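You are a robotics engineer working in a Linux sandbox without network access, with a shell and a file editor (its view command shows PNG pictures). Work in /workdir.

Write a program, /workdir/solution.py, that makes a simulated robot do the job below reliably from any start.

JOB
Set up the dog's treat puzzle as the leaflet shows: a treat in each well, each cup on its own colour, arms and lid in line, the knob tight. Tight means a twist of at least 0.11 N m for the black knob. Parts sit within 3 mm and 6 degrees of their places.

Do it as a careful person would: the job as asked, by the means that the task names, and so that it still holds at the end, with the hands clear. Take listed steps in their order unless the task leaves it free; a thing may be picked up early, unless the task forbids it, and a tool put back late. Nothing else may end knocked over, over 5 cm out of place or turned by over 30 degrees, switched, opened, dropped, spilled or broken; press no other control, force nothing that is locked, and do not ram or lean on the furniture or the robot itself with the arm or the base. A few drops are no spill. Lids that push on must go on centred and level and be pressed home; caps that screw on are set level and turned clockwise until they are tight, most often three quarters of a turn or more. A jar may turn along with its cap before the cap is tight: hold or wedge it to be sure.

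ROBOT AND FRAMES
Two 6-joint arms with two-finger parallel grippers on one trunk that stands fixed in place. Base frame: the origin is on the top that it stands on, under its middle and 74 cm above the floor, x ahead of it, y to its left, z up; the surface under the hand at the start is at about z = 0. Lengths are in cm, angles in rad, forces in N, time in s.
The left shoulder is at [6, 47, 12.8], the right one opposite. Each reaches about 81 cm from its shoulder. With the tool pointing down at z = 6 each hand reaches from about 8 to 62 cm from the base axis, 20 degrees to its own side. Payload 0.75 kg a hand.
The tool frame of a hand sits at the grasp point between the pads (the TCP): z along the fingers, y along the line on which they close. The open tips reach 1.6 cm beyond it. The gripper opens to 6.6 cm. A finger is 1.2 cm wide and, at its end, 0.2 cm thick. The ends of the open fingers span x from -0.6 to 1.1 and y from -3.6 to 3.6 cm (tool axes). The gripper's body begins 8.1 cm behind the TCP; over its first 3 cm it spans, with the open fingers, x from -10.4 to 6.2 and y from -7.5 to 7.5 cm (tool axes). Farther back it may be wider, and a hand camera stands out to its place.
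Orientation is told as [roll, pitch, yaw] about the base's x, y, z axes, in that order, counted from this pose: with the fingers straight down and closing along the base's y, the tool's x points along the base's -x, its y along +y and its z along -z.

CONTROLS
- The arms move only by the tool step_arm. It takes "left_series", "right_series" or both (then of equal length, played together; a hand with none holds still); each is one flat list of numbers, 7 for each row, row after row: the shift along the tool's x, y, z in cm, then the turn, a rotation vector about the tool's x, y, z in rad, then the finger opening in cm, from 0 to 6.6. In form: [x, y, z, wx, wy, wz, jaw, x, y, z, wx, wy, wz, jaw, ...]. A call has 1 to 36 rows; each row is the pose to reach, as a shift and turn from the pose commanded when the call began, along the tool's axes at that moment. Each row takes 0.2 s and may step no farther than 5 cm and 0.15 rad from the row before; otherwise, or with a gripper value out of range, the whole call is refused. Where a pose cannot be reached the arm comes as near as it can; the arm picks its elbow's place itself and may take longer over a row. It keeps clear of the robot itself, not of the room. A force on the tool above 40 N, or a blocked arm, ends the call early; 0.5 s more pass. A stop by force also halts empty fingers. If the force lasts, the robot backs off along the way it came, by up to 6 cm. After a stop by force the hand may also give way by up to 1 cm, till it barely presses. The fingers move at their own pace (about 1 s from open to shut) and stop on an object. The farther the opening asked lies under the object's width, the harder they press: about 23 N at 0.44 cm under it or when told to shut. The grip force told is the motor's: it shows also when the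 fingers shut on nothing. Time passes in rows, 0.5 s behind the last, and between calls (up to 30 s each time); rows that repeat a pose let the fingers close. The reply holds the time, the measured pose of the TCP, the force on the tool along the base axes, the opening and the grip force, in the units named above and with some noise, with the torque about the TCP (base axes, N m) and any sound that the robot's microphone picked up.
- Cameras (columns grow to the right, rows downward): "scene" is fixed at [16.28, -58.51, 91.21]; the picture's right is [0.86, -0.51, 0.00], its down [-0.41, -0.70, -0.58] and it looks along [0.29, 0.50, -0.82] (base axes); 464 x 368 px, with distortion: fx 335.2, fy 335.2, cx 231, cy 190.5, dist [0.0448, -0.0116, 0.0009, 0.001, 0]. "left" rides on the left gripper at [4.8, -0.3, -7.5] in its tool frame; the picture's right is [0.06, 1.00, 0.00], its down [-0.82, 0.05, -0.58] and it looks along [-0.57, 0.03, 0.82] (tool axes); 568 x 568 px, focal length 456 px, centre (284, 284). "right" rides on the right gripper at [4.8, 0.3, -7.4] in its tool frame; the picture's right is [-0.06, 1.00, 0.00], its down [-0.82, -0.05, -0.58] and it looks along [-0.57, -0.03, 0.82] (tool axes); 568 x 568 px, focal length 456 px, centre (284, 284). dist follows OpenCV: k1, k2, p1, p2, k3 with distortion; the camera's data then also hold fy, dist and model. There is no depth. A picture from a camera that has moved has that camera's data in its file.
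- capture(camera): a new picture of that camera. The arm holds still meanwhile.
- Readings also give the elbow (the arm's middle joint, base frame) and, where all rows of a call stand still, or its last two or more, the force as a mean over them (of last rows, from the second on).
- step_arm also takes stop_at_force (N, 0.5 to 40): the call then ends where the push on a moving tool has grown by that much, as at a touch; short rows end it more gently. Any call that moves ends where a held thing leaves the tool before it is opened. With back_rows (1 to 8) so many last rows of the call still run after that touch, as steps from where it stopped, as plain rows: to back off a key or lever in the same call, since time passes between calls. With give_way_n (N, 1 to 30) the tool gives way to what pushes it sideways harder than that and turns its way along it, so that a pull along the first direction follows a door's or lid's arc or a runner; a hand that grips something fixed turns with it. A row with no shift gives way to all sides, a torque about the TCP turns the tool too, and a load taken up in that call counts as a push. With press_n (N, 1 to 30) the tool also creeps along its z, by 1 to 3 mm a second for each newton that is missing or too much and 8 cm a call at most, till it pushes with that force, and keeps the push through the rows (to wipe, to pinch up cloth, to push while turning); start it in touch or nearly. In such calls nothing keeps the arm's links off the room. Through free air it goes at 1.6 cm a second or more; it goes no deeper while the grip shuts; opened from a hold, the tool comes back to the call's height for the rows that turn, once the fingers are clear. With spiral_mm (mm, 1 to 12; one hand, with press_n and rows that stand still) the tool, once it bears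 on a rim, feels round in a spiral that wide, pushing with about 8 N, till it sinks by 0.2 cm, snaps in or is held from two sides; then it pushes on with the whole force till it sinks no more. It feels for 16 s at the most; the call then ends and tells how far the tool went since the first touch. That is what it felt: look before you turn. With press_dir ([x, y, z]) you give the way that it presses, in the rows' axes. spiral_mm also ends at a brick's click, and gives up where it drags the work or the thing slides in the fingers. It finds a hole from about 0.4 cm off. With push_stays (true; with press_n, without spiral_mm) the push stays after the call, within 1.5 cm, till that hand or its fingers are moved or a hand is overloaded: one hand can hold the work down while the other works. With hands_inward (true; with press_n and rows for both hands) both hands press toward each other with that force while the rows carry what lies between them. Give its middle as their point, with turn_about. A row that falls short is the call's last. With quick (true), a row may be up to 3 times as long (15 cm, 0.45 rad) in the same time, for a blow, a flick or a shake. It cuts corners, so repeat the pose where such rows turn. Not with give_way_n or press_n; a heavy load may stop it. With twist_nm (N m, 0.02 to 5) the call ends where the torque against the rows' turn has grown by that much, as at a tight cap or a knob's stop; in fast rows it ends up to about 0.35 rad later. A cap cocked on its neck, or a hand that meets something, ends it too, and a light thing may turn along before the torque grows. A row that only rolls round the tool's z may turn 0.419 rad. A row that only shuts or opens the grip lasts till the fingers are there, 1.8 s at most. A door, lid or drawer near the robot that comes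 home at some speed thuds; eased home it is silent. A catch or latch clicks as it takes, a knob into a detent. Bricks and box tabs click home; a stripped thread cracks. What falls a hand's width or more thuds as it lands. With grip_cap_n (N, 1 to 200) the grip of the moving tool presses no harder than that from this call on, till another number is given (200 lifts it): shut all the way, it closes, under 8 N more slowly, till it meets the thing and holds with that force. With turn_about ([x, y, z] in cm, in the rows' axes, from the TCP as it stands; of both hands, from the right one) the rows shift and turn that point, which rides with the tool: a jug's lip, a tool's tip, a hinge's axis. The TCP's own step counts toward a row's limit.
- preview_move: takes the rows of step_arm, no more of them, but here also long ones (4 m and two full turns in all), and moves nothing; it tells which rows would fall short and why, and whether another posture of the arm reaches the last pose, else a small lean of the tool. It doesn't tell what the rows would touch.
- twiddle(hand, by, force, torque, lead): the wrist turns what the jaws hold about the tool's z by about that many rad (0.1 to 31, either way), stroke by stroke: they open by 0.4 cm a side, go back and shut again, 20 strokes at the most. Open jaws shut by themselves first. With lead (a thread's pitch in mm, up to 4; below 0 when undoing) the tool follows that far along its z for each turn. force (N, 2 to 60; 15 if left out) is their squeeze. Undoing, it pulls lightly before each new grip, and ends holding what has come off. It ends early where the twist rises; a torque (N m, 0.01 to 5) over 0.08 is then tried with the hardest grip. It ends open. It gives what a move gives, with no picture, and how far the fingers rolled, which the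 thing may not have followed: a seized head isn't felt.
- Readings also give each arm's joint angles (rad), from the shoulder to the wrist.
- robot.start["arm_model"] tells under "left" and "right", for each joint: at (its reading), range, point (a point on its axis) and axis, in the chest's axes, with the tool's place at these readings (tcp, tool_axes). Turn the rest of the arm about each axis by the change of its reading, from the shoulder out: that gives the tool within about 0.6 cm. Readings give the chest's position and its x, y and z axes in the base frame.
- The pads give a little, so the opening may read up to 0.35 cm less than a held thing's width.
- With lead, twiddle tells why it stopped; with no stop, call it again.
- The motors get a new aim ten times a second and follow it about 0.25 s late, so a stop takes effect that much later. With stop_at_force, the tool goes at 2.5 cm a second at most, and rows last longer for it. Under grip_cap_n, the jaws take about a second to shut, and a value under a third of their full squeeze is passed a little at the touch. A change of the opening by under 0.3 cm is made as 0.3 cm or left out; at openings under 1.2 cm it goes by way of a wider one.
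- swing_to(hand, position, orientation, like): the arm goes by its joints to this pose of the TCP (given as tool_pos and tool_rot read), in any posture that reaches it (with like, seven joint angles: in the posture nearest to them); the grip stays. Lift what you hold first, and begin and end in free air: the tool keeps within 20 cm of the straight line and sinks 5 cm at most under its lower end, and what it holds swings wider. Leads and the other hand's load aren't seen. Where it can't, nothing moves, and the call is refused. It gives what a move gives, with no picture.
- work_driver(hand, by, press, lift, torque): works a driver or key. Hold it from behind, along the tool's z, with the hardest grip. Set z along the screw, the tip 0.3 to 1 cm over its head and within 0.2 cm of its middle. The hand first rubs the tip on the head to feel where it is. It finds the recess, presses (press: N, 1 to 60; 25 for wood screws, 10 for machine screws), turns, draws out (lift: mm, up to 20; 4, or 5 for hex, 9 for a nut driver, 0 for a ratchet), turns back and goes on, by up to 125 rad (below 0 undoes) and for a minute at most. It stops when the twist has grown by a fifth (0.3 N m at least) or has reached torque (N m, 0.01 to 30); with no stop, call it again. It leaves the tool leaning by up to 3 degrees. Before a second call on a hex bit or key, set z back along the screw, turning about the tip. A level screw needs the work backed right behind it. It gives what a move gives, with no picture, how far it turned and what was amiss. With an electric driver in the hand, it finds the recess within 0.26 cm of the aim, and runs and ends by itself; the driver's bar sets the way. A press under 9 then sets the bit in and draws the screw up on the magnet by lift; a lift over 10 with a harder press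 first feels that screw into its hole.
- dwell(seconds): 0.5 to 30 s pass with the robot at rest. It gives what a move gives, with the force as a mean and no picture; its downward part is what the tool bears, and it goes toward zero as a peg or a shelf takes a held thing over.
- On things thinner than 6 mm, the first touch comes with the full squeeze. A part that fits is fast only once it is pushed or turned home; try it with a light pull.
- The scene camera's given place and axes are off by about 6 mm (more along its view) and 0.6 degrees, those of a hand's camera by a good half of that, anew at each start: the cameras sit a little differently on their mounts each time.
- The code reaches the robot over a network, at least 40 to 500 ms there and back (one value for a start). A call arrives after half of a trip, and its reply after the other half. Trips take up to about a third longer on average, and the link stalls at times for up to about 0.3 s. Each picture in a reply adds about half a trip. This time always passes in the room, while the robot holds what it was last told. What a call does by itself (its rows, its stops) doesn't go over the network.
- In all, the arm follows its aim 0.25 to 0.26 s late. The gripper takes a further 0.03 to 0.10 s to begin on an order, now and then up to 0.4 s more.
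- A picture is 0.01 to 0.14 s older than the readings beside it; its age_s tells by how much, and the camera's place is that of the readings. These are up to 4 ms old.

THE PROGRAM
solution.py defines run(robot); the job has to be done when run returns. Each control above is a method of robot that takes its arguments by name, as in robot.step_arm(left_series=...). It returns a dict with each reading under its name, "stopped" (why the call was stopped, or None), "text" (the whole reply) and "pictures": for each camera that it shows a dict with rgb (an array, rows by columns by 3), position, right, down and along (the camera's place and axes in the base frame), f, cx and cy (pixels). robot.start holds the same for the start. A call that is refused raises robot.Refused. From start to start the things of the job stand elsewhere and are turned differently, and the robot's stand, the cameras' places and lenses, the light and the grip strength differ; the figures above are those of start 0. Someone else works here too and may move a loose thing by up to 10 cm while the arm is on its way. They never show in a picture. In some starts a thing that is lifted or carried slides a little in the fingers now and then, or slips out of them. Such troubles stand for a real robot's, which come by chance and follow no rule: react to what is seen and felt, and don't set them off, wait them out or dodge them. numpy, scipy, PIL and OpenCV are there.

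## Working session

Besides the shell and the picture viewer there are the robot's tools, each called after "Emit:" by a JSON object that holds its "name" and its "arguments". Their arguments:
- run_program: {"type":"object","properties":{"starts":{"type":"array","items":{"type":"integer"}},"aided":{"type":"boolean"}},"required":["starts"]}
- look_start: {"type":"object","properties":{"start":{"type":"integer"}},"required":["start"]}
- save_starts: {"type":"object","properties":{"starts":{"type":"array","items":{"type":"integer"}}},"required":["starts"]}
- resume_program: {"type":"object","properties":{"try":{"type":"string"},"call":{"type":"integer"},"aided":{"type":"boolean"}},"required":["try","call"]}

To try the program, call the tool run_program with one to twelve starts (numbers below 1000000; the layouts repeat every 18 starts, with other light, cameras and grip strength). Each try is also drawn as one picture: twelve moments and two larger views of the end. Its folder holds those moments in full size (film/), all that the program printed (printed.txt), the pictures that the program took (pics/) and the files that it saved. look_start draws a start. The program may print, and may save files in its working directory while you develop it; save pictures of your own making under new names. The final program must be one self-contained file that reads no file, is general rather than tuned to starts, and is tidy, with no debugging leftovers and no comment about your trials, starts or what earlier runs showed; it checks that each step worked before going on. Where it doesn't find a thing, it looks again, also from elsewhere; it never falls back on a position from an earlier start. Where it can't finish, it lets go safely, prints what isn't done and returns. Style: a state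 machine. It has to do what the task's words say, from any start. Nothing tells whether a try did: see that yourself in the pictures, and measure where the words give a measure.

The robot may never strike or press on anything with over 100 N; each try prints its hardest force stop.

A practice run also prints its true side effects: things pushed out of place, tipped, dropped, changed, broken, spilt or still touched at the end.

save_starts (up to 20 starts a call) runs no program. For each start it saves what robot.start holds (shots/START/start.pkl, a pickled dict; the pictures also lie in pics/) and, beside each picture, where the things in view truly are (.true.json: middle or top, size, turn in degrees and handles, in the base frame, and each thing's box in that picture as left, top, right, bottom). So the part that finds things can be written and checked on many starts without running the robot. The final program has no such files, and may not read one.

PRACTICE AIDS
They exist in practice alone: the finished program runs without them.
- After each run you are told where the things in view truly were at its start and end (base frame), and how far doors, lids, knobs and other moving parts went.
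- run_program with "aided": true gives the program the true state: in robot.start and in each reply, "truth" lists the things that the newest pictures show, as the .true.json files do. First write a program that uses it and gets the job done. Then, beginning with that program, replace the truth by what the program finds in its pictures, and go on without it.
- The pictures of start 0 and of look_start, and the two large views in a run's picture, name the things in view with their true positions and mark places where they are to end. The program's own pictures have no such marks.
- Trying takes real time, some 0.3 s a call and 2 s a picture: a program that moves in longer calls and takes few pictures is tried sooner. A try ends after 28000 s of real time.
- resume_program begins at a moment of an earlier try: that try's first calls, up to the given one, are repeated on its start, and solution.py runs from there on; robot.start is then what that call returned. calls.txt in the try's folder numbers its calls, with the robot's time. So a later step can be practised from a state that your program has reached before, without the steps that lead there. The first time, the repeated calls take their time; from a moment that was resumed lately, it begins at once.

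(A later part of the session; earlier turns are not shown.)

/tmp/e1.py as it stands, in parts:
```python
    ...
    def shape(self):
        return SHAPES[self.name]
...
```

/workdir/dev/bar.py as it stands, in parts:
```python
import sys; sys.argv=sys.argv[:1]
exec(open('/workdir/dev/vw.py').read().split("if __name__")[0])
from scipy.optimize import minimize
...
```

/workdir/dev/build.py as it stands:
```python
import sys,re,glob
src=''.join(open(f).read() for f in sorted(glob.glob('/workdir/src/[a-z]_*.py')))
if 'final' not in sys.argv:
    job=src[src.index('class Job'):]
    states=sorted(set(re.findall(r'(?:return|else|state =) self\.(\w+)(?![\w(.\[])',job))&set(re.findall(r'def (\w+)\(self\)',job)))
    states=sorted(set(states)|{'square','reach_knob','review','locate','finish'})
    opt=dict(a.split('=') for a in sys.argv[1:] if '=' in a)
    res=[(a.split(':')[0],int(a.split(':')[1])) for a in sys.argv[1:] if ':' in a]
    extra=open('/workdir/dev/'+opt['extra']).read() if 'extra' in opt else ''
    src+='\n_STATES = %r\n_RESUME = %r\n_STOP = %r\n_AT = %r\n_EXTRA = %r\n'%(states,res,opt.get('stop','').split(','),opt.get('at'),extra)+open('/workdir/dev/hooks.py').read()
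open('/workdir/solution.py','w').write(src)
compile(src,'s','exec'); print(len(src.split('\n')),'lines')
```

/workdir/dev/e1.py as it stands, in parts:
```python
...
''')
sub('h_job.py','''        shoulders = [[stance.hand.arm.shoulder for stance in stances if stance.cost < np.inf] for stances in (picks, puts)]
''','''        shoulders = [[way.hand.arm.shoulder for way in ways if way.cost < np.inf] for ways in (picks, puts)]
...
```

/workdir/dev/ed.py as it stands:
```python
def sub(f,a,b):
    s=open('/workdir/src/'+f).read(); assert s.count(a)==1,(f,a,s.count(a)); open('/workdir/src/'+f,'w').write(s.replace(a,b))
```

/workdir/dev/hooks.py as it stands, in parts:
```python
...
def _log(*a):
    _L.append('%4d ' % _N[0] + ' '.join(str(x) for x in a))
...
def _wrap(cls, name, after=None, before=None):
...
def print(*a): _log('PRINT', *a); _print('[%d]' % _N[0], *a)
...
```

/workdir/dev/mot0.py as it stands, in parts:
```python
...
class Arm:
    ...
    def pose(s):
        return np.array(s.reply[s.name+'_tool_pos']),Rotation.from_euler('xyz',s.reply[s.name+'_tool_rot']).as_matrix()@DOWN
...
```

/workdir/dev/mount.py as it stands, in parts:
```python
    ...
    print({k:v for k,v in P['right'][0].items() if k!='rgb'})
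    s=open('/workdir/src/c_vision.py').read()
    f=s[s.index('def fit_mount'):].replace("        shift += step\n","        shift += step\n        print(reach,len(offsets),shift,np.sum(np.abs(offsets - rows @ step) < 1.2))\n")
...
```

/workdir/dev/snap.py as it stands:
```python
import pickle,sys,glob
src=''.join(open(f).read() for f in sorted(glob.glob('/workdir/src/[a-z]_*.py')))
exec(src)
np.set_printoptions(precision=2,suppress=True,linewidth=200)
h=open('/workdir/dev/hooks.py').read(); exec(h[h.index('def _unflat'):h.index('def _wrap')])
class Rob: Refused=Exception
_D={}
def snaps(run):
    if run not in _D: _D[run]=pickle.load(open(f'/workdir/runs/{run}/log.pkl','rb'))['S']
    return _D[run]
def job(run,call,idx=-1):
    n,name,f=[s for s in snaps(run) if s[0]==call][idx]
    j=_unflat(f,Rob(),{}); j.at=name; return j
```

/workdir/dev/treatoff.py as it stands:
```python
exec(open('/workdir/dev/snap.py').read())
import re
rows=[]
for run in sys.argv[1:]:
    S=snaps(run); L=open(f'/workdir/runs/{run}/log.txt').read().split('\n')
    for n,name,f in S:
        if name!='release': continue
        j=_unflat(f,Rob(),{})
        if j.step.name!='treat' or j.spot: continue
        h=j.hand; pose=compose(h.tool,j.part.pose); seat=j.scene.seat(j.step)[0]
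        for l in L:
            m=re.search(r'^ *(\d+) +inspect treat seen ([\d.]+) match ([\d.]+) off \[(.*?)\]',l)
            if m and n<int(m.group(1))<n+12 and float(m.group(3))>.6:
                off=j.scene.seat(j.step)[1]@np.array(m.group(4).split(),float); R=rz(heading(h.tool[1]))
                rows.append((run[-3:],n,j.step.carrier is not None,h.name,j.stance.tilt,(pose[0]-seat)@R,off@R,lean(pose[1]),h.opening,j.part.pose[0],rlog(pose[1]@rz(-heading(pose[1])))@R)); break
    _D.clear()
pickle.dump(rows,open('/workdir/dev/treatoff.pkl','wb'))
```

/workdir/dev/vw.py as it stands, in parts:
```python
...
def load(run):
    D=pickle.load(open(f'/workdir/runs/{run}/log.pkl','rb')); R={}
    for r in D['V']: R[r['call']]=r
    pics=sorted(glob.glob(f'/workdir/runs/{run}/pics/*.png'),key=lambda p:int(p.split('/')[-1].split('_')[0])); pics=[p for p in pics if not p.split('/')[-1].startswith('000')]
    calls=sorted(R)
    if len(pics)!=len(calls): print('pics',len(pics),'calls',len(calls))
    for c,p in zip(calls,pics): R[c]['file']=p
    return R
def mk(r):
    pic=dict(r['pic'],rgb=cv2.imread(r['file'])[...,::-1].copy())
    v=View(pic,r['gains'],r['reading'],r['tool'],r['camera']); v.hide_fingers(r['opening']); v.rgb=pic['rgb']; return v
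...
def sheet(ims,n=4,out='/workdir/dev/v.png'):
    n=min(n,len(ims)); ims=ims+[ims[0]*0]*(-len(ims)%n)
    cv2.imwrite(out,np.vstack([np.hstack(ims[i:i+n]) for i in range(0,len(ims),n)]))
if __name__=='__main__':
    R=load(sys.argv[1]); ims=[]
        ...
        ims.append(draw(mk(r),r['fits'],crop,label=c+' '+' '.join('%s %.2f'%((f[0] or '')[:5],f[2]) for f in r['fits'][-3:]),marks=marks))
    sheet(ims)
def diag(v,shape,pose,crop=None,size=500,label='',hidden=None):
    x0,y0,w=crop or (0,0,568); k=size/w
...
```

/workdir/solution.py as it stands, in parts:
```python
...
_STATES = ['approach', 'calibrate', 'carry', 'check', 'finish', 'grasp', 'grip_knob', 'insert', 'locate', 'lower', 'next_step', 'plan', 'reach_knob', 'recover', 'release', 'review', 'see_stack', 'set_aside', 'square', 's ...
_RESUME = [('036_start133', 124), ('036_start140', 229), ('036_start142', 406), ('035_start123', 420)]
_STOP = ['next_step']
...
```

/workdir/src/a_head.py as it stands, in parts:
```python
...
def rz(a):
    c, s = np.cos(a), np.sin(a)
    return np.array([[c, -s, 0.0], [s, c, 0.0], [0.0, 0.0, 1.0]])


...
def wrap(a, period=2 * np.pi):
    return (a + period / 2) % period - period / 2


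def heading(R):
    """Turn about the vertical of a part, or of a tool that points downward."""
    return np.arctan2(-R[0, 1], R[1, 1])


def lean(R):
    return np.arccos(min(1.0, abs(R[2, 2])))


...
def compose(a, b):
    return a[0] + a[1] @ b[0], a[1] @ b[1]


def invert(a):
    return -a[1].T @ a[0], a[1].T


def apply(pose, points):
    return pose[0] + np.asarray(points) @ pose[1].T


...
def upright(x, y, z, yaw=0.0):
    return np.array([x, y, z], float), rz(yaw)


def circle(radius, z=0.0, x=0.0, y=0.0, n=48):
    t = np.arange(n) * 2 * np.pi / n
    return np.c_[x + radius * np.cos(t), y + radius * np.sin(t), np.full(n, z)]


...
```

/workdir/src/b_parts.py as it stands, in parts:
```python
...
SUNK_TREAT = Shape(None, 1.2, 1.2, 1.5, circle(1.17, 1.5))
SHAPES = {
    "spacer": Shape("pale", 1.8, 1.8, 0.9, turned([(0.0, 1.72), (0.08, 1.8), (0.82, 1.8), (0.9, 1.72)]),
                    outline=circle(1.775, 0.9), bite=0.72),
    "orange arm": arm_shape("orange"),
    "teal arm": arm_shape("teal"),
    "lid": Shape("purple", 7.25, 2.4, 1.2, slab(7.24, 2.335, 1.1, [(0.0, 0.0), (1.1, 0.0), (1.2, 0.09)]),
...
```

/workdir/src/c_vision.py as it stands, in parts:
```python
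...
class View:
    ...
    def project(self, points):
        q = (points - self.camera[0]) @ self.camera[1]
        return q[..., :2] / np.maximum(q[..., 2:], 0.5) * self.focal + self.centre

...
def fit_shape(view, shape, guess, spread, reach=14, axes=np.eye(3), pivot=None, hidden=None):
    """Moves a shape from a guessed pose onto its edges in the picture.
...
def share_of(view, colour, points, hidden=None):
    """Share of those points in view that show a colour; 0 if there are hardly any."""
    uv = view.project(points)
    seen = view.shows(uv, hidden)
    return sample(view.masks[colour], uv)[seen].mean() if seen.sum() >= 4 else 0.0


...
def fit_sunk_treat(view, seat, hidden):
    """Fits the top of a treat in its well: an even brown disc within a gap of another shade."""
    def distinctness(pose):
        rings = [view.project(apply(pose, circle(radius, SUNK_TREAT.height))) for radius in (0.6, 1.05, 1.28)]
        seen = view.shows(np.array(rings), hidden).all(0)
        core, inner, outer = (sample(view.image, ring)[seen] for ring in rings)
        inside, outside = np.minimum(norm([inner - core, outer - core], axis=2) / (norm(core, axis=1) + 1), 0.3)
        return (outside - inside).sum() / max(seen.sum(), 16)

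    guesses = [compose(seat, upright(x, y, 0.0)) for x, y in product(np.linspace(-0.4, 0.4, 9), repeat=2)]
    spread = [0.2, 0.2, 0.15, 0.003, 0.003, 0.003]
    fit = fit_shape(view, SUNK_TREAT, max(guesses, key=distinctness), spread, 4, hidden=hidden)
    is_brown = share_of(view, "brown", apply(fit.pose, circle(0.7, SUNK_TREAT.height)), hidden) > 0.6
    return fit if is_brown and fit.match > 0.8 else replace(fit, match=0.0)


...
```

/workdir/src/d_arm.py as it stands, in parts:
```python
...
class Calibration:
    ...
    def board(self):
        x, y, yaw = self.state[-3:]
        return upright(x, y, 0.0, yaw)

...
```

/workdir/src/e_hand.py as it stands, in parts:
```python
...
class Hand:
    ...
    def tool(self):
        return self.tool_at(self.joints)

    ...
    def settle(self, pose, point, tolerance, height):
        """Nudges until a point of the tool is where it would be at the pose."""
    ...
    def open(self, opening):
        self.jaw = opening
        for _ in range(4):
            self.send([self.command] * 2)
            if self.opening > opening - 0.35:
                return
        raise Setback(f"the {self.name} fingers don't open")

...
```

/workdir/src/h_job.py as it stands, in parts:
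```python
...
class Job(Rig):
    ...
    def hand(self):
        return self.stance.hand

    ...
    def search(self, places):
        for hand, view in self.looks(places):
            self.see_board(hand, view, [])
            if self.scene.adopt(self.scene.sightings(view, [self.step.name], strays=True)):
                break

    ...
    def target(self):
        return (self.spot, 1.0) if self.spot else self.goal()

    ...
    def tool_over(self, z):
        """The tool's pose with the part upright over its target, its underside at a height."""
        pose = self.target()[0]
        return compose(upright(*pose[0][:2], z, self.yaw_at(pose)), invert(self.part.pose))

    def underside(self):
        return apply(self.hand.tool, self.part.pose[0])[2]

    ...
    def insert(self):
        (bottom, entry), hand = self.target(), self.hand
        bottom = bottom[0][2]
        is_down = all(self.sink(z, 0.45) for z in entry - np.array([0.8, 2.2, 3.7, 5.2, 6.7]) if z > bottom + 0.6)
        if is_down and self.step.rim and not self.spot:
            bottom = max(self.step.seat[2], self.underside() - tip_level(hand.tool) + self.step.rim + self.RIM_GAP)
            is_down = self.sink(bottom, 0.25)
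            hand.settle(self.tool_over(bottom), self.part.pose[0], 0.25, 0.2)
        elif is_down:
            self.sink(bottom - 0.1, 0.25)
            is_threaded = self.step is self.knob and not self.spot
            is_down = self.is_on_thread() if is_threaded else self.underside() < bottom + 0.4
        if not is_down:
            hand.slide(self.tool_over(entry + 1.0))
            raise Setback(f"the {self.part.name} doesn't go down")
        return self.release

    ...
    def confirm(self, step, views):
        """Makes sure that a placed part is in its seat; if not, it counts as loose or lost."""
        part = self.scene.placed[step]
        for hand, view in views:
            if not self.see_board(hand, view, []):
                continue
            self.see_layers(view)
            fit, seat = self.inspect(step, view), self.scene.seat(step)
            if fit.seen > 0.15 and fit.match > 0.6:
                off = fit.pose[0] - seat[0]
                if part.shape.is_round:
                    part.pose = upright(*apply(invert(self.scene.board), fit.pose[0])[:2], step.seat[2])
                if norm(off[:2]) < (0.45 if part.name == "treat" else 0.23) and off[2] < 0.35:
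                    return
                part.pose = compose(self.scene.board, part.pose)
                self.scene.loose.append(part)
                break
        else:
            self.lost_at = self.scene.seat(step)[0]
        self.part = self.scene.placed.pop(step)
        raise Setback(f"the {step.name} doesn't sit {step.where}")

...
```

Emit:
{"name": "resume_program", "arguments": {"try": "036_start140", "call": 229, "aided": true}}

```text
start 140: the program ran to its end; ended at 340 s after 8 calls; force stops 0; side effects: none; picture: runs/038_start140/film.png
truly, at the start (base frame, cm): puzzle board middle [27.9, 9.5, 5.2], turned 165.0 degrees; red puzzle cup middle [52.6, -41.2, 1.9], turned 12.0 degrees; yellow puzzle cup middle [22.1, -18.4, 1.9], turned 96.0 degrees; blue puzzle cup middle [53.2, -24.2, 1.9], turned 107.0 degrees; green puzzle cup middle [31.5, -45.1, 1.9], turned 129.0 degrees; white spacer middle [54.9, 46.1, 0.5], turned 85.0 degrees; orange puzzle arm middle [31.9, 35.2, 1.2], turned -108.0 degrees; teal puzzle arm middle [26.0, 59.7, 1.2], turned -91.0 degrees; purple puzzle lid middle [45.9, 38.9, 0.6], turned -90.0 degrees; round dog treat middle [38.2, -14.4, 1.2], turned -94.0 degrees; round dog treat middle [37.6, -19.6, 1.2], turned -94.0 degrees; round dog treat middle [37.3, -24.7, 1.2], turned -94.0 degrees; round dog treat middle [36.7, -30.3, 1.2], turned -94.0 degrees; round dog treat middle [43.8, -14.3, 1.2], turned -94.0 degrees; round dog treat middle [42.9, -20.1, 1.2], turned -94.0 degrees; round dog treat middle [43.0, -25.4, 1.2], turned -94.0 degrees
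truly, at the end (base frame, cm): puzzle board middle [27.9, 9.5, 5.2], turned 165.0 degrees; red puzzle cup middle [52.6, -41.2, 1.9], turned 12.0 degrees; yellow puzzle cup middle [22.1, -18.4, 1.9], turned 96.0 degrees; blue puzzle cup middle [53.2, -24.2, 1.9], turned 107.0 degrees; green puzzle cup middle [31.5, -45.1, 1.9], turned 129.0 degrees; orange puzzle arm middle [27.9, 9.6, 4.4], turned -15.0 degrees; teal puzzle arm middle [28.0, 9.5, 6.7], turned 166.0 degrees; purple puzzle lid middle [45.9, 38.9, 0.6], turned -90.0 degrees; round dog treat middle [38.2, -14.4, 1.2], turned -94.0 degrees; round dog treat middle [23.4, 10.3, 6.8], turned -62.0 degrees; round dog treat middle [43.8, -14.3, 1.2], turned -94.0 degrees; round dog treat middle [42.9, -20.1, 1.2], turned -94.0 degrees; round dog treat middle [43.0, -25.4, 1.2], turned -94.0 degrees; round dog treat middle [32.6, 8.1, 6.8], turned -39.0 degrees; black knob middle [39.8, 52.2, 1.4], turned 5.0 degrees; leaflet middle [62.2, 11.3, 13.3], turned -89.0 degrees
resumed 036_start140 229 release d 0.31
RELEASE in the teal arm tilt 0.36
before tip-seat [-0.18 -0.1   2.29] open 2.24 true (array([-0.26,  0.18,  2.  ]), 0, [7.2, 8.8])
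opened tip-seat [-0.31 -0.19  2.12] open 3.13 true (array([-0.26,  0.18,  0.8 ]), 0, [6.0, 7.6])
up 1.5 tip-seat [-0.41 -0.28  3.67] open 3.13 true (array([-0.26,  0.18,  0.8 ]), 0, [6.0, 7.6])
up     tip-seat [-0.28 -0.23  8.86] open 3.13 true (array([-0.26,  0.18,  0.8 ]), 0, [6.0, 7.6])
stop
calls 237 robot time 339.4 real 13
```

```bash
cd /workdir/dev && sed -i "s/off=np.array(m.group(4).split(),float);/off=j.scene.seat(j.step)[1]@np.array(m.group(4).split(),float);/" treatoff.py && python3 treatoff.py $(ls ../runs | grep "^03[0156]" | grep -v 134) && cat > treatstat.py <<'E'
import pickle,numpy as np
np.set_printoptions(precision=2,suppress=True,linewidth=200)
rows=pickle.load(open('/workdir/dev/treatoff.pkl','rb'))
for arm in (True,False):
  for lo,hi in ((-1,-.01),(-.01,.01),(.01,.25),(.25,1)):
    r=[x for x in rows if x[2]==arm and lo<x[4]<hi]
    if not r: continue
    a=np.array([x[5] for x in r]); b=np.array([x[6] for x in r]); d=b-a
    print(arm,lo,hi,len(r),'rel',a.mean(0),a.std(0),'end',b.mean(0),b.std(0),'move',d.mean(0)[:2],d.std(0)[:2])
for x in rows:
    if np.hypot(*x[6][:2])>.25: print(x[:5],x[5],x[6])
E
python3 treatstat.py
```

```text
True -0.01 0.01 84 rel [ 0.01 -0.    1.39] [0.06 0.05 0.16] end [-0.06  0.02 -0.01] [0.06 0.06 0.02] move [-0.07  0.02] [0.04 0.04]
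True 0.01 0.25 50 rel [ 0.01 -0.02  1.43] [0.07 0.07 0.14] end [-0.06  0.01 -0.03] [0.11 0.07 0.03] move [-0.07  0.03] [0.06 0.05]
True 0.25 1 50 rel [-0.02 -0.01  1.42] [0.06 0.06 0.14] end [-0.16  0.03  0.  ] [0.11 0.07 0.03] move [-0.14  0.04] [0.08 0.05]
False -0.01 0.01 77 rel [ 0.01 -0.02  0.3 ] [0.06 0.07 0.13] end [-0.08 -0.01  0.04] [0.06 0.07 0.03] move [-0.09  0.01] [0.03 0.04]
False 0.01 0.25 71 rel [ 0.02 -0.01  0.34] [0.06 0.06 0.15] end [-0.11  0.    0.06] [0.08 0.07 0.03] move [-0.13  0.02] [0.05 0.05]
False 0.25 1 24 rel [ 0.02 -0.01  0.33] [0.05 0.06 0.21] end [-0.2   0.    0.04] [0.08 0.06 0.04] move [-0.22  0.01] [0.05 0.03]
('101', 147, True, 'right', 0.48) [-0.02  0.03  1.66] [-0.35  0.14  0.01]
('104', 151, True, 'right', 0.36) [-0.    0.02  1.36] [-0.27 -0.    0.  ]
('106', 130, True, 'right', 0.12) [-0.12  0.05  1.31] [-0.24  0.06 -0.06]
('106', 208, True, 'right', 0.24) [ 0.19 -0.04  1.56] [ 0.35  0.05 -0.01]
('106', 391, False, 'right', 0.48) [-0.03 -0.03  0.16] [-0.27 -0.07  0.06]
('110', 428, False, 'right', 0.48) [-0.01  0.03  0.05] [-0.25  0.04  0.05]
('103', 228, True, 'right', 0.36) [-0.14 -0.03  1.41] [-0.28 -0.05  0.05]
('103', 520, False, 'right', 0.6) [0.06 0.12 0.39] [-0.24  0.11  0.04]
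('104', 427, False, 'left', 0.6) [ 0.01 -0.07  0.22] [-0.23 -0.1  -0.03]
('108', 229, True, 'right', 0.0) [-0.12  0.11  1.32] [-0.19  0.2   0.06]
('112', 426, False, 'right', 0.12) [-0.14  0.02  0.22] [-0.25  0.12  0.  ]
('114', 137, True, 'right', 0.48) [-0.05 -0.11  1.47] [-0.31 -0.15 -0.02]
('115', 573, False, 'right', 0.24) [-0.04 -0.16  0.55] [-0.26 -0.06  0.06]
('116', 120, True, 'right', 0.36) [-0.06  0.05  1.33] [-0.2   0.16 -0.05]
('119', 140, True, 'right', 0.48) [-0.05  0.03  1.47] [-0.29  0.05  0.  ]
('121', 135, True, 'right', 0.36) [-0.17 -0.04  1.3 ] [-0.33 -0.01  0.  ]
('121', 490, False, 'right', 0.6) [-0.01 -0.06  0.3 ] [-0.27 -0.06  0.04]
('123', 420, False, 'right', 0.0) [-0.05 -0.24  0.18] [-0.18 -0.21  0.02]
('124', 452, False, 'right', 0.48) [-0.03 -0.1   0.13] [-0.27 -0.09  0.06]
('128', 120, True, 'right', 0.12) [-0.11 -0.22  1.39] [-0.29 -0.14  0.03]
('128', 391, False, 'right', 0.48) [-0.04 -0.07  0.3 ] [-0.29 -0.04  0.06]
('131', 429, False, 'right', 0.6) [-0.07 -0.03  0.41] [-0.32  0.    0.07]
('132', 452, False, 'right', 0.6) [-0.02 -0.06  0.22] [-0.31 -0.09  0.1 ]
('133', 124, True, 'right', 0.12) [-0.23 -0.03  1.53] [-0.33  0.04 -0.11]
('133', 418, False, 'left', 0.12) [-0.1   0.    0.41] [-0.27  0.    0.  ]
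('136', 432, False, 'right', 0.12) [ 0.02 -0.04  0.29] [-0.27 -0.03  0.08]
('136', 453, False, 'right', 0.24) [-0.13 -0.01  0.1 ] [-0.28 -0.09  0.04]
('137', 248, True, 'right', 0.48) [-0.03  0.    1.29] [-0.24  0.09  0.  ]
('137', 530, False, 'left', 0.0) [-0.03 -0.01  0.2 ] [-0.26  0.08  0.  ]
('138', 124, True, 'right', 0.6) [0.01 0.08 1.5 ] [-0.24  0.15 -0.01]
('139', 150, True, 'right', 0.36) [-0.07 -0.15  1.38] [-0.24 -0.1   0.05]
('140', 229, True, 'right', 0.36) [-0.2  -0.12  1.2 ] [-0.38 -0.09  0.01]
('142', 406, False, 'right', 0.48) [-0.04  0.08  0.38] [-0.29  0.09  0.08]
('143', 464, False, 'right', 0.12) [-0.19 -0.01  0.29] [-0.28 -0.04  0.06]
```

```bash
cd /workdir/dev && cat loadbias2.py | head -40; cat > tl.py <<'E'
exec(open('/workdir/dev/vw.py').read().split('if __name__')[0]+open('/workdir/dev/vw.py').read().split('    sheet(ims)\n')[1])
ims=[]
for run,c in (('036_start140',227),('036_start133',122),('036_start142',404),('035_start131',427),('036_start132',450),('036_start138',122)):
    R=load(run); c=max(k for k in R if k<=c+1); r=R[c]; v=mk(r)
    f=[f for f in r['fits'] if f[0]=='treat'][0]; v.camera=f[4]
    uv=v.project(f[1][0]+[0,0,.8]).astype(int)
    ims.append(diag(v,replace(SHAPES['treat'],colour=None),f[1],(uv[0]-100,uv[1]-100,200),500,run+' %d'%c))
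sheet(ims,3)
E
python3 tl.py
```

```text
import sys
exec(open('/workdir/dev/snap.py').read())
D=pickle.load(open('/workdir/dev/loads.pkl','rb'))
def views(name):
    for run,c,n,pose,r in D:
        if name in n:
            pic=dict(r['pic'],rgb=cv2.imread(r['file'])[...,::-1].copy())
            v=View(pic,r['gains'],r['reading'],r['tool'],r['camera']); v.hide_fingers(r['opening']); yield n,pose,v
def test(name,hull=None,V=None):
    T=[]
    for n,pose,v in V or views(name):
        s=SHAPES[n]; m=replace(s,colour=None,outline=None) if s.is_round else s
        if hull is not None: m=replace(m,hull=hull)
        p=compose(v.tool,pose)
        f=fit_shape(v,m,p,[.5,.1,.5]+([.003]*3 if s.is_round else [.01,.05,.02]),14,p[1],apply(v.tool,[s.pad,0,1.6-s.bite/2]))
        T.append(np.r_[p[1].T@(f.pose[0]-p[0]),f.match])
    T=np.array(T); print(name,len(T),'med',np.median(T,0),'sd',T.std(0)); return T
if len(sys.argv)>1:
    for name in ('spacer','arm','lid','knob','treat','cup'): test(name)
```

View /workdir/dev/v.png

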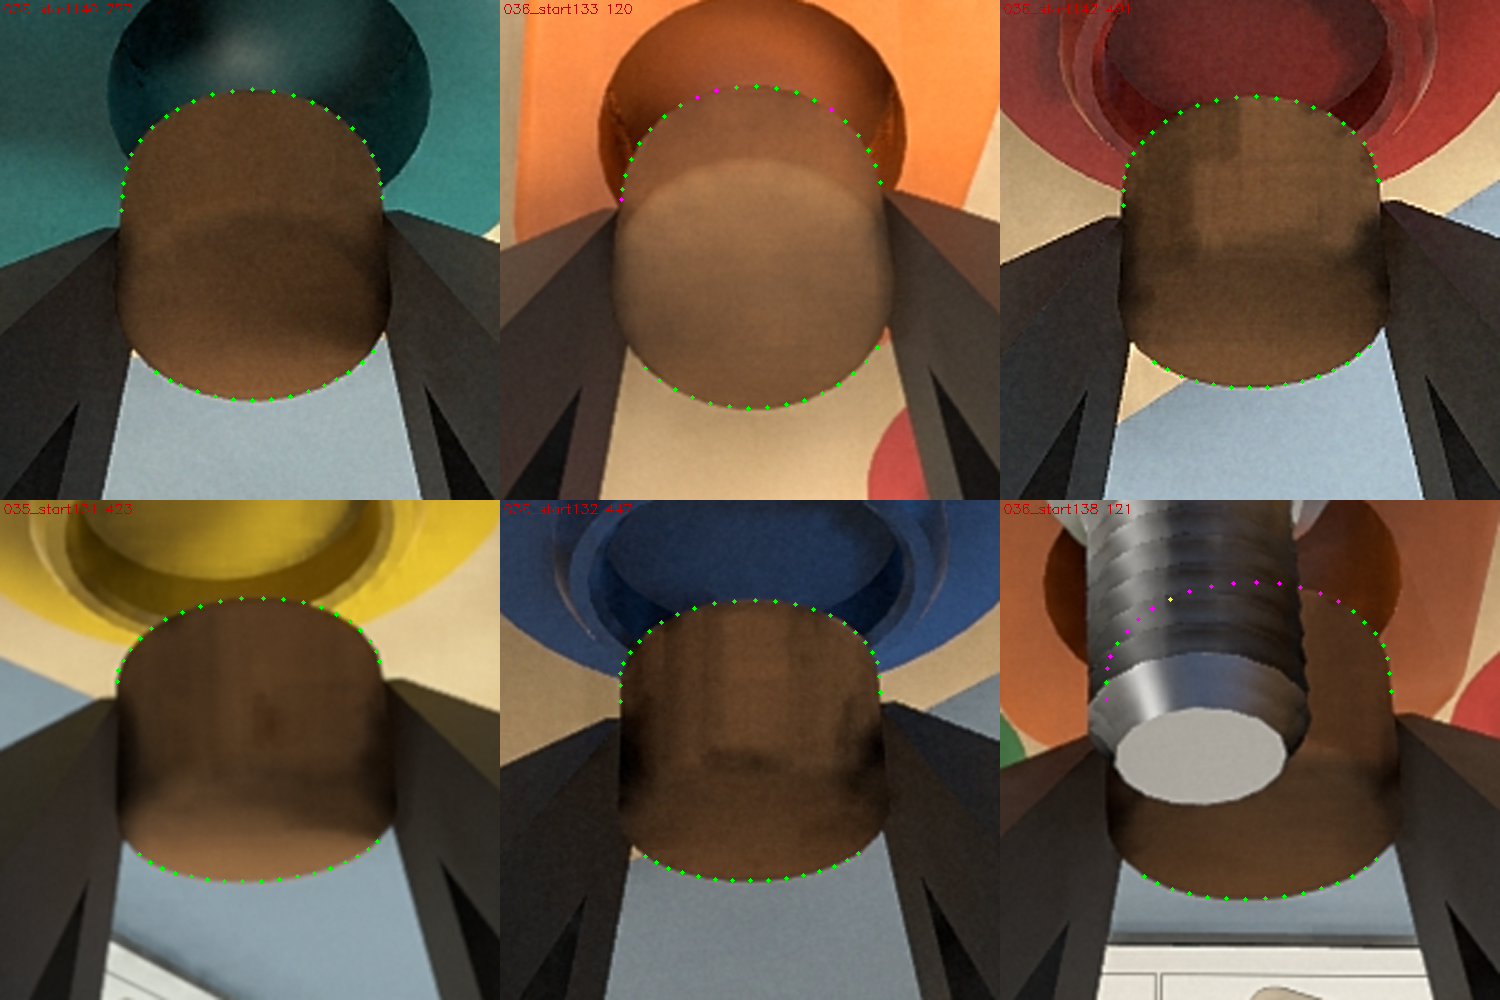

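```bash
cd /workdir/dev && cat > tl2.py <<'E'
exec(open('/workdir/dev/vw.py').read().split('if __name__')[0])
import re
L=[];S=[]
for run in sys.argv[1:]:
    R=load(run); log=open(f'/workdir/runs/{run}/log.txt').read()
    for c,r in R.items():
        fs=[f for f in r['fits'] if f[0]=='treat']
        if fs and r['opening']<2.5 and fs[-1][2]>.9 and re.search(r'^ *%d INSERT'%(c+1)+'|^ *%d INSERT'%(c+2)+'|^ *%d INSERT'%(c+3),log,re.M):
            v=mk(r); f=fs[-1]; v.camera=f[4]
            g=fit_shape(v,replace(SHAPES['treat'],colour=None),f[1],[1,1,1,.003,.003,.003],4)
            L.append(np.r_[(g.pose[0]-f[1][0])@rz(heading(v.tool[1])),lean(v.tool[1])])
        fs=[f for f in r['fits'] if f[0]=='sunk']
        if fs and fs[-1][2]>.8:
            v=mk(r); f=fs[-1]; v.camera=f[4]
            g=fit_shape(v,SUNK_TREAT,f[1],[1,1,1,.003,.003,.003],4)
            seat=min((2.3,3.7,6.0),key=lambda z:abs(z-f[1][0][2]))
            S.append(np.r_[(g.pose[0]-f[1][0])@rz(heading(v.tool[1])),lean(v.tool[1]),seat,g.pose[0][2]-seat,g.match,int(run[-3:]),c])
L=np.array(L);S=np.array(S)
for lo,hi in ((0,.06),(.06,.3),(.3,1)):
    k=(L[:,3]>=lo)&(L[:,3]<hi); print('load',lo,k.sum(),np.median(L[k],0),L[k].std(0))
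k=S[:,7]!=134
for z in (2.3,3.7,6.0):
    m=k&(S[:,4]==z); print('sunk',z,m.sum(),np.median(S[m],0)[:7],np.percentile(S[m,5],[0,5,95,100]))
print(S[~k])
E
python3 tl2.py $(ls ../runs | grep "^03[56]")
```

```text
pics 208 calls 183
load 0 169 [ 0.   -0.   -0.01  0.01] [0.04 0.02 0.07 0.  ]
load 0.06 78 [ 0.   -0.   -0.    0.12] [0.02 0.02 0.03 0.05]
load 0.3 50 [ 0.    0.   -0.    0.48] [0.02 0.01 0.06 0.09]
sunk 2.3 92 [-0.04  0.    0.1   0.11  2.3   0.16  1.  ] [-0.19 -0.    0.35  2.81]
sunk 3.7 46 [ 0.02 -0.   -0.06  0.03  3.7  -0.08  1.  ] [-0.34 -0.22  0.17  0.38]
sunk 6.0 46 [-0.01  0.    0.    0.11  6.    0.    1.  ] [-0.25 -0.11  0.15  0.22]
[[  0.03  -0.    -0.05   0.35   3.7   -0.07   0.98 134.   134.  ]
 [ -0.71  -0.29   1.33   0.01   3.7    1.55   1.   134.   163.  ]
 [ -0.04   0.26   1.01   0.58   3.7    1.36   1.   134.   388.  ]
 [ -0.16  -0.05   1.02   0.11   3.7    1.18   0.88 134.   625.  ]
 [ -0.59  -0.01   1.     0.11   3.7    1.17   0.98 134.   732.  ]
 [ -0.73  -0.04   1.09   0.11   3.7    1.28   1.   134.   793.  ]]
```

```bash
cd /workdir/dev && sed -i 's/^print(S\[~k\])/print(S[~k]); print(S[k\&(np.abs(S[:,5])>.36)])/' tl2.py && python3 tl2.py $(ls ../runs | grep "^03[0156]") | tail -22
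```

```text
load 0 314 [ 0.   -0.   -0.    0.01] [0.03 0.01 0.05 0.  ]
load 0.06 174 [ 0.   -0.   -0.    0.12] [0.02 0.01 0.02 0.06]
load 0.3 94 [ 0.    0.   -0.    0.48] [0.02 0.01 0.04 0.08]
sunk 2.3 172 [-0.04  0.    0.1   0.11  2.3   0.16  1.  ] [-0.19 -0.01  0.37  2.81]
sunk 3.7 92 [ 0.02 -0.   -0.06  0.1   3.7  -0.08  1.  ] [-0.34 -0.21  0.16  0.38]
sunk 6.0 92 [-0.    0.    0.01  0.12  6.    0.    1.  ] [-0.25 -0.1   0.14  0.33]
[[  0.03  -0.    -0.05   0.35   3.7   -0.07   0.98 134.   134.  ]
 [ -0.71  -0.29   1.33   0.01   3.7    1.55   1.   134.   163.  ]
 [ -0.04   0.26   1.01   0.58   3.7    1.36   1.   134.   388.  ]
 [ -0.16  -0.05   1.02   0.11   3.7    1.18   0.88 134.   625.  ]
 [ -0.59  -0.01   1.     0.11   3.7    1.17   0.98 134.   732.  ]
 [ -0.73  -0.04   1.09   0.11   3.7    1.28   1.   134.   793.  ]]
[[ -0.11  -0.01   0.32   0.1    2.3    0.41   0.9  100.   398.  ]
 [ -0.12  -0.01   0.55   0.     2.3    0.61   0.77 105.   418.  ]
 [ -0.12  -0.01   0.33   0.13   2.3    0.42   0.85 109.   433.  ]
 [ -0.15   0.01   0.43   0.11   2.3    0.56   0.78 107.   395.  ]
 [ -0.12   0.     0.27   0.22   2.3    0.38   0.85 118.   414.  ]
 [ -0.15   0.     0.4    0.12   2.3    0.52   0.82 124.   476.  ]
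 [ -0.15  -0.01   0.37   0.11   2.3    0.51   0.83 130.   444.  ]
 [ -0.53   0.06   2.81   0.03   2.3    2.81   0.4  137.   533.  ]
 [ -0.31  -0.     0.4    0.11   3.7    0.38   0.85 138.   129.  ]
 [ -0.13  -0.01   0.31   0.12   2.3    0.43   0.92 142.   430.  ]]
```

```bash
cd /workdir/dev && python3 - <<'E'
from ed import sub
sub('c_vision.py','''    spread = [0.2, 0.2, 0.15, 0.003, 0.003, 0.003]
    fit = fit_shape(view, SUNK_TREAT, max(guesses, key=distinctness), spread, 4, hidden=hidden)
    is_brown = share_of(view, "brown", apply(fit.pose, circle(0.7, SUNK_TREAT.height)), hidden) > 0.6
    return fit if is_brown and fit.match > 0.8 else replace(fit, match=0.0)''','''    fit = fit_shape(view, SUNK_TREAT, max(guesses, key=distinctness), [0.2, 0.2, 0.15] + [0.003] * 3, 4, hidden=hidden)
    by_size = fit_shape(view, SUNK_TREAT, fit.pose, [1.0] * 3 + [0.003] * 3, 4, hidden=hidden)
    is_raised = by_size.match > 0.85 and by_size.twist[2] > 0.7
    is_inside = norm((fit.pose[0] - seat[0])[:2]) < 0.6 and not is_raised
    is_brown = share_of(view, "brown", apply(fit.pose, circle(0.7, SUNK_TREAT.height)), hidden) > 0.6
    return fit if is_inside and is_brown and fit.match > 0.8 else replace(fit, match=0.0)''')
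sub('h_job.py','''                if norm(off[:2]) < (0.45 if part.name == "treat" else 0.23) and off[2] < 0.35:''','''                if part.name == "treat" or norm(off[:2]) < 0.23 and off[2] < 0.35:''')
sub('h_job.py','''hand.settle(self.tool_over(bottom), self.part.pose[0], 0.25, 0.2)''','''hand.settle(self.tool_over(bottom), self.part.pose[0], 0.12, 0.2)''')
s=open('hooks.py').read()
s+='''
def _true(j, tag, name, pose, tool):
    T = _T.get('last') or []
    T = T['things'] if isinstance(T, dict) else T
    for t in T:
        if t['name'] == 'puzzle board': _T['board'] = t
    b = _T.get('board')
    if not b: return
    mid = apply(pose, [0, 0, SHAPES[name].height / 2]); yaw = heading(j.scene.board[1])
    B = upright(*b['centre'][:2], 0.0, yaw + wrap(np.radians(b['yaw']) - yaw, np.pi))
    ts = [apply(j.scene.board, apply(invert(B), t['centre'])) for t in T if all(w in t['name'] for w in name.split())]
    if ts:
        t = min(ts, key=lambda t: norm(t - mid))
        _log('  TRUE', tag, name.replace(' ', '_'), '%.2f' % lean(tool[1]), '%.2f' % pose[0][2], (t - mid) @ rz(heading(tool[1])))
_wrap(Job, 'see_layers', lambda j, o, b, v: j.stance and j.hand.load and not j.part.shape.is_tipped and _true(j, 'load' + ('near' if j.underside() < j.target()[1] + 2.5 else 'far'), j.part.name, compose(j.hand.tool, j.part.pose), j.hand.tool))
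_wrap(Job, 'inspect', lambda j, o, b, step, v: o.match > .7 and o.seen > .15 and SHAPES[step.name].is_round and _true(j, 'placed', step.name, o.pose, v.tool))
_wrap(Job, 'refit', lambda j, o, b, v, slack: o.match > .7 and not o.shape.is_tipped and _true(j, 'loose%.1f' % slack, j.part.name, o.pose, v.tool))
'''
open('hooks.py','w').write(s)
E
cd .. && python3 dev/build.py
```

```text
2297 lines
```

Emit:
{"name": "run_program", "arguments": {"starts": [144,145,146,147,148,149], "aided": true}}

```text
start 144: the program ran to its end; ended at 1142 s after 681 calls; force stops 0; side effects: none; picture: runs/039_start144/film.png
truly, at the start (base frame, cm): puzzle board middle [39.9, -3.3, 5.2], turned -89.0 degrees; red puzzle cup middle [18.7, -11.1, 1.9], turned 32.0 degrees; yellow puzzle cup middle [70.4, -34.1, 1.9], turned 169.0 degrees; blue puzzle cup middle [20.4, -31.6, 1.9], turned -76.0 degrees; green puzzle cup middle [31.0, -28.9, 1.9], turned -37.0 degrees; white spacer middle [25.1, 37.0, 0.5], turned -103.0 degrees; orange puzzle arm middle [21.5, 20.1, 1.2], turned 86.0 degrees; teal puzzle arm middle [32.5, 25.7, 1.2], turned -122.0 degrees; purple puzzle lid middle [51.6, 37.0, 0.6], turned 64.0 degrees; round dog treat middle [43.4, -28.4, 1.2], turned -87.0 degrees; round dog treat middle [43.3, -33.7, 1.2], turned -87.0 degrees; round dog treat middle [43.7, -38.8, 1.2], turned -87.0 degrees; round dog treat middle [43.8, -44.4, 1.2], turned -87.0 degrees; round dog treat middle [48.8, -27.7, 1.2], turned -87.0 degrees; round dog treat middle [48.7, -33.4, 1.2], turned -87.0 degrees; round dog treat middle [49.4, -38.7, 1.2], turned -87.0 degrees
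truly, at the end (base frame, cm): puzzle board middle [39.8, -3.4, 5.2], turned -89.0 degrees; red puzzle cup middle [33.5, 8.1, 4.2], turned 54.0 degrees; yellow puzzle cup middle [33.7, -15.0, 4.2], turned -139.0 degrees; blue puzzle cup middle [46.2, -14.8, 4.2], turned -145.0 degrees; green puzzle cup middle [46.0, 8.2, 4.2], turned -8.0 degrees; orange puzzle arm middle [39.8, -3.4, 4.4], turned 90.0 degrees; teal puzzle arm middle [39.9, -3.4, 6.7], turned -91.0 degrees; purple puzzle lid middle [39.8, -3.5, 8.4], turned -93.0 degrees; black knob middle [39.8, -3.4, 10.5], turned 158.0 degrees; steel treat tray middle [46.3, -36.2, 0.5], turned -87.0 degrees
[681] The puzzle is set up.
calls 681 robot time 1142.2 real 1771

start 145: the program ran to its end; ended at 876 s after 615 calls; force stops 0; side effects: none; picture: runs/039_start145/film.png
truly, at the start (base frame, cm): puzzle board middle [31.6, -3.6, 5.2], turned 136.0 degrees; red puzzle cup middle [46.5, -60.6, 1.9], turned 146.0 degrees; yellow puzzle cup middle [22.0, -40.0, 1.9], turned -116.0 degrees; blue puzzle cup middle [25.5, -48.5, 1.9], turned 99.0 degrees; green puzzle cup middle [34.1, -29.5, 1.9], turned -80.0 degrees; white spacer middle [36.1, 48.1, 0.5], turned -139.0 degrees; orange puzzle arm middle [43.0, 23.0, 1.2], turned -90.0 degrees; teal puzzle arm middle [30.8, 19.7, 1.2], turned 173.0 degrees; round dog treat middle [43.5, -28.1, 1.2], turned -90.0 degrees; round dog treat middle [43.2, -33.4, 1.2], turned -90.0 degrees; round dog treat middle [43.2, -38.5, 1.2], turned -90.0 degrees; round dog treat middle [43.0, -44.1, 1.2], turned -90.0 degrees; round dog treat middle [49.0, -27.7, 1.2], turned -90.0 degrees; round dog treat middle [48.6, -33.5, 1.2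], turned -90.0 degrees; round dog treat middle [49.0, -38.7, 1.2], turned -90.0 degrees; round dog treat middle [48.9, -44.4, 1.2], turned -90.0 degrees
truly, at the end (base frame, cm): puzzle board middle [32.0, -2.8, 5.2], turned 135.0 degrees; red puzzle cup middle [44.5, -6.4, 4.2], turned -179.0 degrees; yellow puzzle cup middle [28.1, 9.7, 4.2], turned 138.0 degrees; blue puzzle cup middle [19.5, 0.9, 4.2], turned 133.0 degrees; green puzzle cup middle [35.9, -15.2, 4.2], turned -50.0 degrees; orange puzzle arm middle [32.0, -2.8, 4.4], turned -43.0 degrees; teal puzzle arm middle [32.0, -2.8, 6.7], turned 136.0 degrees; purple puzzle lid middle [32.0, -2.8, 8.4], turned 136.0 degrees; black knob middle [32.0, -2.8, 10.5], turned 91.0 degrees; steel treat tray middle [46.0, -36.1, 0.5], turned -90.0 degrees
[297] the knob doesn't go down
[299] the left hand was stopped: stopped in row 3 (left hand): the held thing left the tool; the commanded pose is now the measured one
[615] The puzzle is set up.
calls 615 robot time 875.9 real 1585

start 146: the program ran to its end; ended at 969 s after 683 calls; force stops 0; side effects: none; picture: runs/039_start146/film.png
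truly, at the start (base frame, cm): puzzle board middle [35.0, 0.0, 5.2], turned -90.0 degrees; red puzzle cup middle [24.0, -53.9, 1.9], turned 122.0 degrees; yellow puzzle cup middle [13.1, -9.9, 1.9], turned -77.0 degrees; blue puzzle cup middle [20.2, -17.9, 1.9], turned 120.0 degrees; green puzzle cup middle [30.2, -21.0, 1.9], turned 87.0 degrees; white spacer middle [50.2, 32.7, 0.5], turned -5.0 degrees; orange puzzle arm middle [42.5, 26.6, 1.2], turned -85.0 degrees; teal puzzle arm middle [25.9, 25.2, 1.2], turned 162.0 degrees; purple puzzle lid middle [20.7, 44.0, 0.6], turned 54.0 degrees; round dog treat middle [40.5, -24.6, 1.2], turned -90.0 degrees; round dog treat middle [40.2, -29.8, 1.2], turned -90.0 degrees; round dog treat middle [40.2, -34.9, 1.2], turned -90.0 degrees; round dog treat middle [40.0, -40.6, 1.2], turned -90.0 degrees; round dog treat middle [46.0, -24.1, 1.2], turned -90.0 degrees; round dog treat middle [45.5, -29.9, 1.2], turned -90.0 degrees; round dog treat middle [46.0, -35.2, 1.2], turned -90.0 degrees
truly, at the end (base frame, cm): puzzle board middle [35.0, 0.0, 5.2], turned -90.0 degrees; red puzzle cup middle [28.9, 11.5, 4.2], turned -118.0 degrees; yellow puzzle cup middle [28.7, -11.5, 4.2], turned -83.0 degrees; blue puzzle cup middle [41.2, -11.5, 4.2], turned 146.0 degrees; green puzzle cup middle [41.3, 11.5, 4.2], turned -163.0 degrees; orange puzzle arm middle [35.0, 0.0, 4.4], turned -92.0 degrees; teal puzzle arm middle [35.0, 0.1, 6.7], turned 89.0 degrees; purple puzzle lid middle [35.0, 0.0, 8.4], turned -89.0 degrees; black knob middle [35.0, 0.0, 10.5], turned 137.0 degrees; steel treat tray middle [43.0, -32.5, 0.5], turned -90.0 degrees; dog treat tin middle [65.0, -54.0, 6.5], turned -115.0 degrees
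[514] the right hand was stopped: stopped in row 7 (right hand): the held thing left the tool; the commanded pose is now the measured one
[638] the right hand was stopped: stopped in row 7 (right hand): the held thing left the tool; the commanded pose is now the measured one
[683] The puzzle is set up.
calls 683 robot time 969.0 real 1574

start 147: the program ran to its end; ended at 1154 s after 647 calls; force stops 0; side effects: none; picture: runs/039_start147/film.png
truly, at the start (base frame, cm): puzzle board middle [34.5, -8.6, 5.2], turned 12.0 degrees; red puzzle cup middle [38.1, -58.4, 1.9], turned -63.0 degrees; blue puzzle cup middle [29.7, -35.3, 1.9], turned 124.0 degrees; green puzzle cup middle [27.9, -47.2, 1.9], turned 128.0 degrees; white spacer middle [55.1, 26.5, 0.5], turned 4.0 degrees; orange puzzle arm middle [43.4, 16.5, 1.2], turned 16.0 degrees; teal puzzle arm middle [20.6, 24.1, 1.2], turned 68.0 degrees; purple puzzle lid middle [48.5, 46.4, 0.6], turned 155.0 degrees; round dog treat middle [44.8, -28.9, 1.2], turned -89.0 degrees; round dog treat middle [44.6, -34.1, 1.2], turned -89.0 degrees; round dog treat middle [44.7, -39.3, 1.2], turned -89.0 degrees; round dog treat middle [44.6, -44.9, 1.2], turned -89.0 degrees; round dog treat middle [50.3, -28.4, 1.2], turned -89.0 degrees; round dog treat middle [49.9, -34.2, 1.2], turned -89.0 degrees; round dog treat middle [50.5, -39.4, 1.2], turned -89.0 degrees; round dog treat middle [50.5, -45.1, 1.2], turned -89.0 degrees
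truly, at the end (base frame, cm): puzzle board middle [34.5, -8.5, 5.2], turned 12.0 degrees; red puzzle cup middle [24.5, -17.0, 4.2], turned 16.0 degrees; yellow puzzle cup middle [47.0, -12.2, 4.2], turned 44.0 degrees; blue puzzle cup middle [44.5, -0.1, 4.2], turned 148.0 degrees; green puzzle cup middle [22.0, -4.8, 4.2], turned -102.0 degrees; orange puzzle arm middle [34.5, -8.5, 4.4], turned -168.0 degrees; teal puzzle arm middle [34.5, -8.5, 6.7], turned 12.0 degrees; purple puzzle lid middle [34.4, -8.5, 8.4], turned 12.0 degrees; round dog treat middle [21.9, -4.9, 3.1], turned -58.0 degrees; round dog treat middle [44.5, -0.2, 3.1], turned -53.0 degrees; round dog treat middle [47.1, -12.3, 3.1], turned -103.0 degrees; round dog treat middle [24.6, -17.2, 3.1], turned -38.0 degrees; black knob middle [34.5, -8.5, 10.5], turned 180.0 degrees; steel treat tray middle [47.4, -36.8, 0.5], turned -89.0 degrees
[279] the left hand was stopped: stopped in row 5 (left hand): the held thing left the tool; the commanded pose is now the measured one
[647] The puzzle is set up.
calls 647 robot time 1153.5 real 1739

start 148: the program ran to its end; ended at 1025 s after 640 calls; force stops 0; side effects: none; picture: runs/039_start148/film.png
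truly, at the start (base frame, cm): puzzle board middle [34.2, -3.1, 5.2], turned 5.0 degrees; red puzzle cup middle [34.6, -54.2, 1.9], turned 28.0 degrees; yellow puzzle cup middle [27.9, -24.0, 1.9], turned -69.0 degrees; blue puzzle cup middle [57.6, -29.7, 1.9], turned -129.0 degrees; white spacer middle [28.6, 31.2, 0.5], turned 113.0 degrees; orange puzzle arm middle [30.3, 18.6, 1.2], turned -97.0 degrees; teal puzzle arm middle [34.7, 49.4, 1.2], turned 38.0 degrees; purple puzzle lid middle [50.8, 37.5, 0.6], turned 121.0 degrees; round dog treat middle [39.0, -28.4, 1.2], turned -82.0 degrees; round dog treat middle [39.4, -33.6, 1.2], turned -82.0 degrees; round dog treat middle [40.2, -38.7, 1.2], turned -82.0 degrees; round dog treat middle [40.8, -44.3, 1.2], turned -82.0 degrees; round dog treat middle [44.4, -27.2, 1.2], turned -82.0 degrees; round dog treat middle [44.7, -33.0, 1.2], turned -82.0 degrees; round dog treat middle [45.9, -38.1, 1.2], turned -82.0 degrees; round dog treat middle [46.6, -43.7, 1.2], turned -82.0 degrees
truly, at the end (base frame, cm): puzzle board middle [34.2, -3.1, 5.2], turned 5.0 degrees; red puzzle cup middle [23.3, -10.2, 4.2], turned 107.0 degrees; yellow puzzle cup middle [46.3, -8.3, 4.2], turned -26.0 degrees; blue puzzle cup middle [45.2, 4.0, 4.2], turned -20.0 degrees; green puzzle cup middle [22.2, 2.1, 4.2], turned -78.0 degrees; orange puzzle arm middle [34.2, -3.0, 4.4], turned 3.0 degrees; teal puzzle arm middle [34.3, -3.2, 6.7], turned 3.0 degrees; purple puzzle lid middle [34.2, -3.2, 8.4], turned -177.0 degrees; black knob middle [34.2, -3.1, 10.5], turned -122.0 degrees; steel treat tray middle [42.6, -35.9, 0.5], turned -82.0 degrees; dog treat tin middle [65.0, -54.0, 6.5], turned -115.0 degrees
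[640] The puzzle is set up.
calls 640 robot time 1024.7 real 1610

start 149: the program ran to its end; ended at 1073 s after 670 calls; force stops 0; side effects: none; picture: runs/039_start149/film.png
truly, at the start (base frame, cm): puzzle board middle [35.0, 7.5, 5.2], turned 20.0 degrees; red puzzle cup middle [33.2, -24.6, 1.9], turned 100.0 degrees; yellow puzzle cup middle [40.4, -43.5, 1.9], turned 161.0 degrees; blue puzzle cup middle [34.2, -32.2, 1.9], turned 92.0 degrees; green puzzle cup middle [20.3, -16.0, 1.9], turned 171.0 degrees; white spacer middle [44.3, 49.7, 0.5], turned 171.0 degrees; orange puzzle arm middle [39.7, 36.7, 1.2], turned 118.0 degrees; teal puzzle arm middle [22.4, 31.4, 1.2], turned 144.0 degrees; purple puzzle lid middle [51.8, 33.5, 0.6], turned -95.0 degrees; round dog treat middle [45.5, -14.6, 1.2], turned -90.0 degrees; round dog treat middle [45.2, -19.8, 1.2], turned -90.0 degrees; round dog treat middle [45.2, -24.9, 1.2], turned -90.0 degrees; round dog treat middle [51.0, -14.1, 1.2], turned -90.0 degrees; round dog treat middle [50.5, -19.9, 1.2], turned -90.0 degrees; round dog treat middle [51.0, -25.2, 1.2], turned -90.0 degrees; round dog treat middle [50.9, -30.8, 1.2], turned -90.0 degrees
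truly, at the end (base frame, cm): puzzle board middle [34.9, 7.5, 5.2], turned 20.0 degrees; red puzzle cup middle [26.1, -2.3, 4.2], turned 110.0 degrees; yellow puzzle cup middle [47.8, 5.4, 4.2], turned -139.0 degrees; blue puzzle cup middle [43.7, 17.2, 4.2], turned -117.0 degrees; green puzzle cup middle [22.0, 9.5, 4.2], turned 133.0 degrees; orange puzzle arm middle [34.9, 7.6, 4.4], turned -160.0 degrees; teal puzzle arm middle [34.9, 7.4, 6.7], turned -162.0 degrees; purple puzzle lid middle [34.9, 7.5, 8.4], turned 21.0 degrees; black knob middle [34.9, 7.5, 10.5], turned -81.0 degrees
[670] The puzzle is set up.
calls 670 robot time 1072.9 real 1756
```

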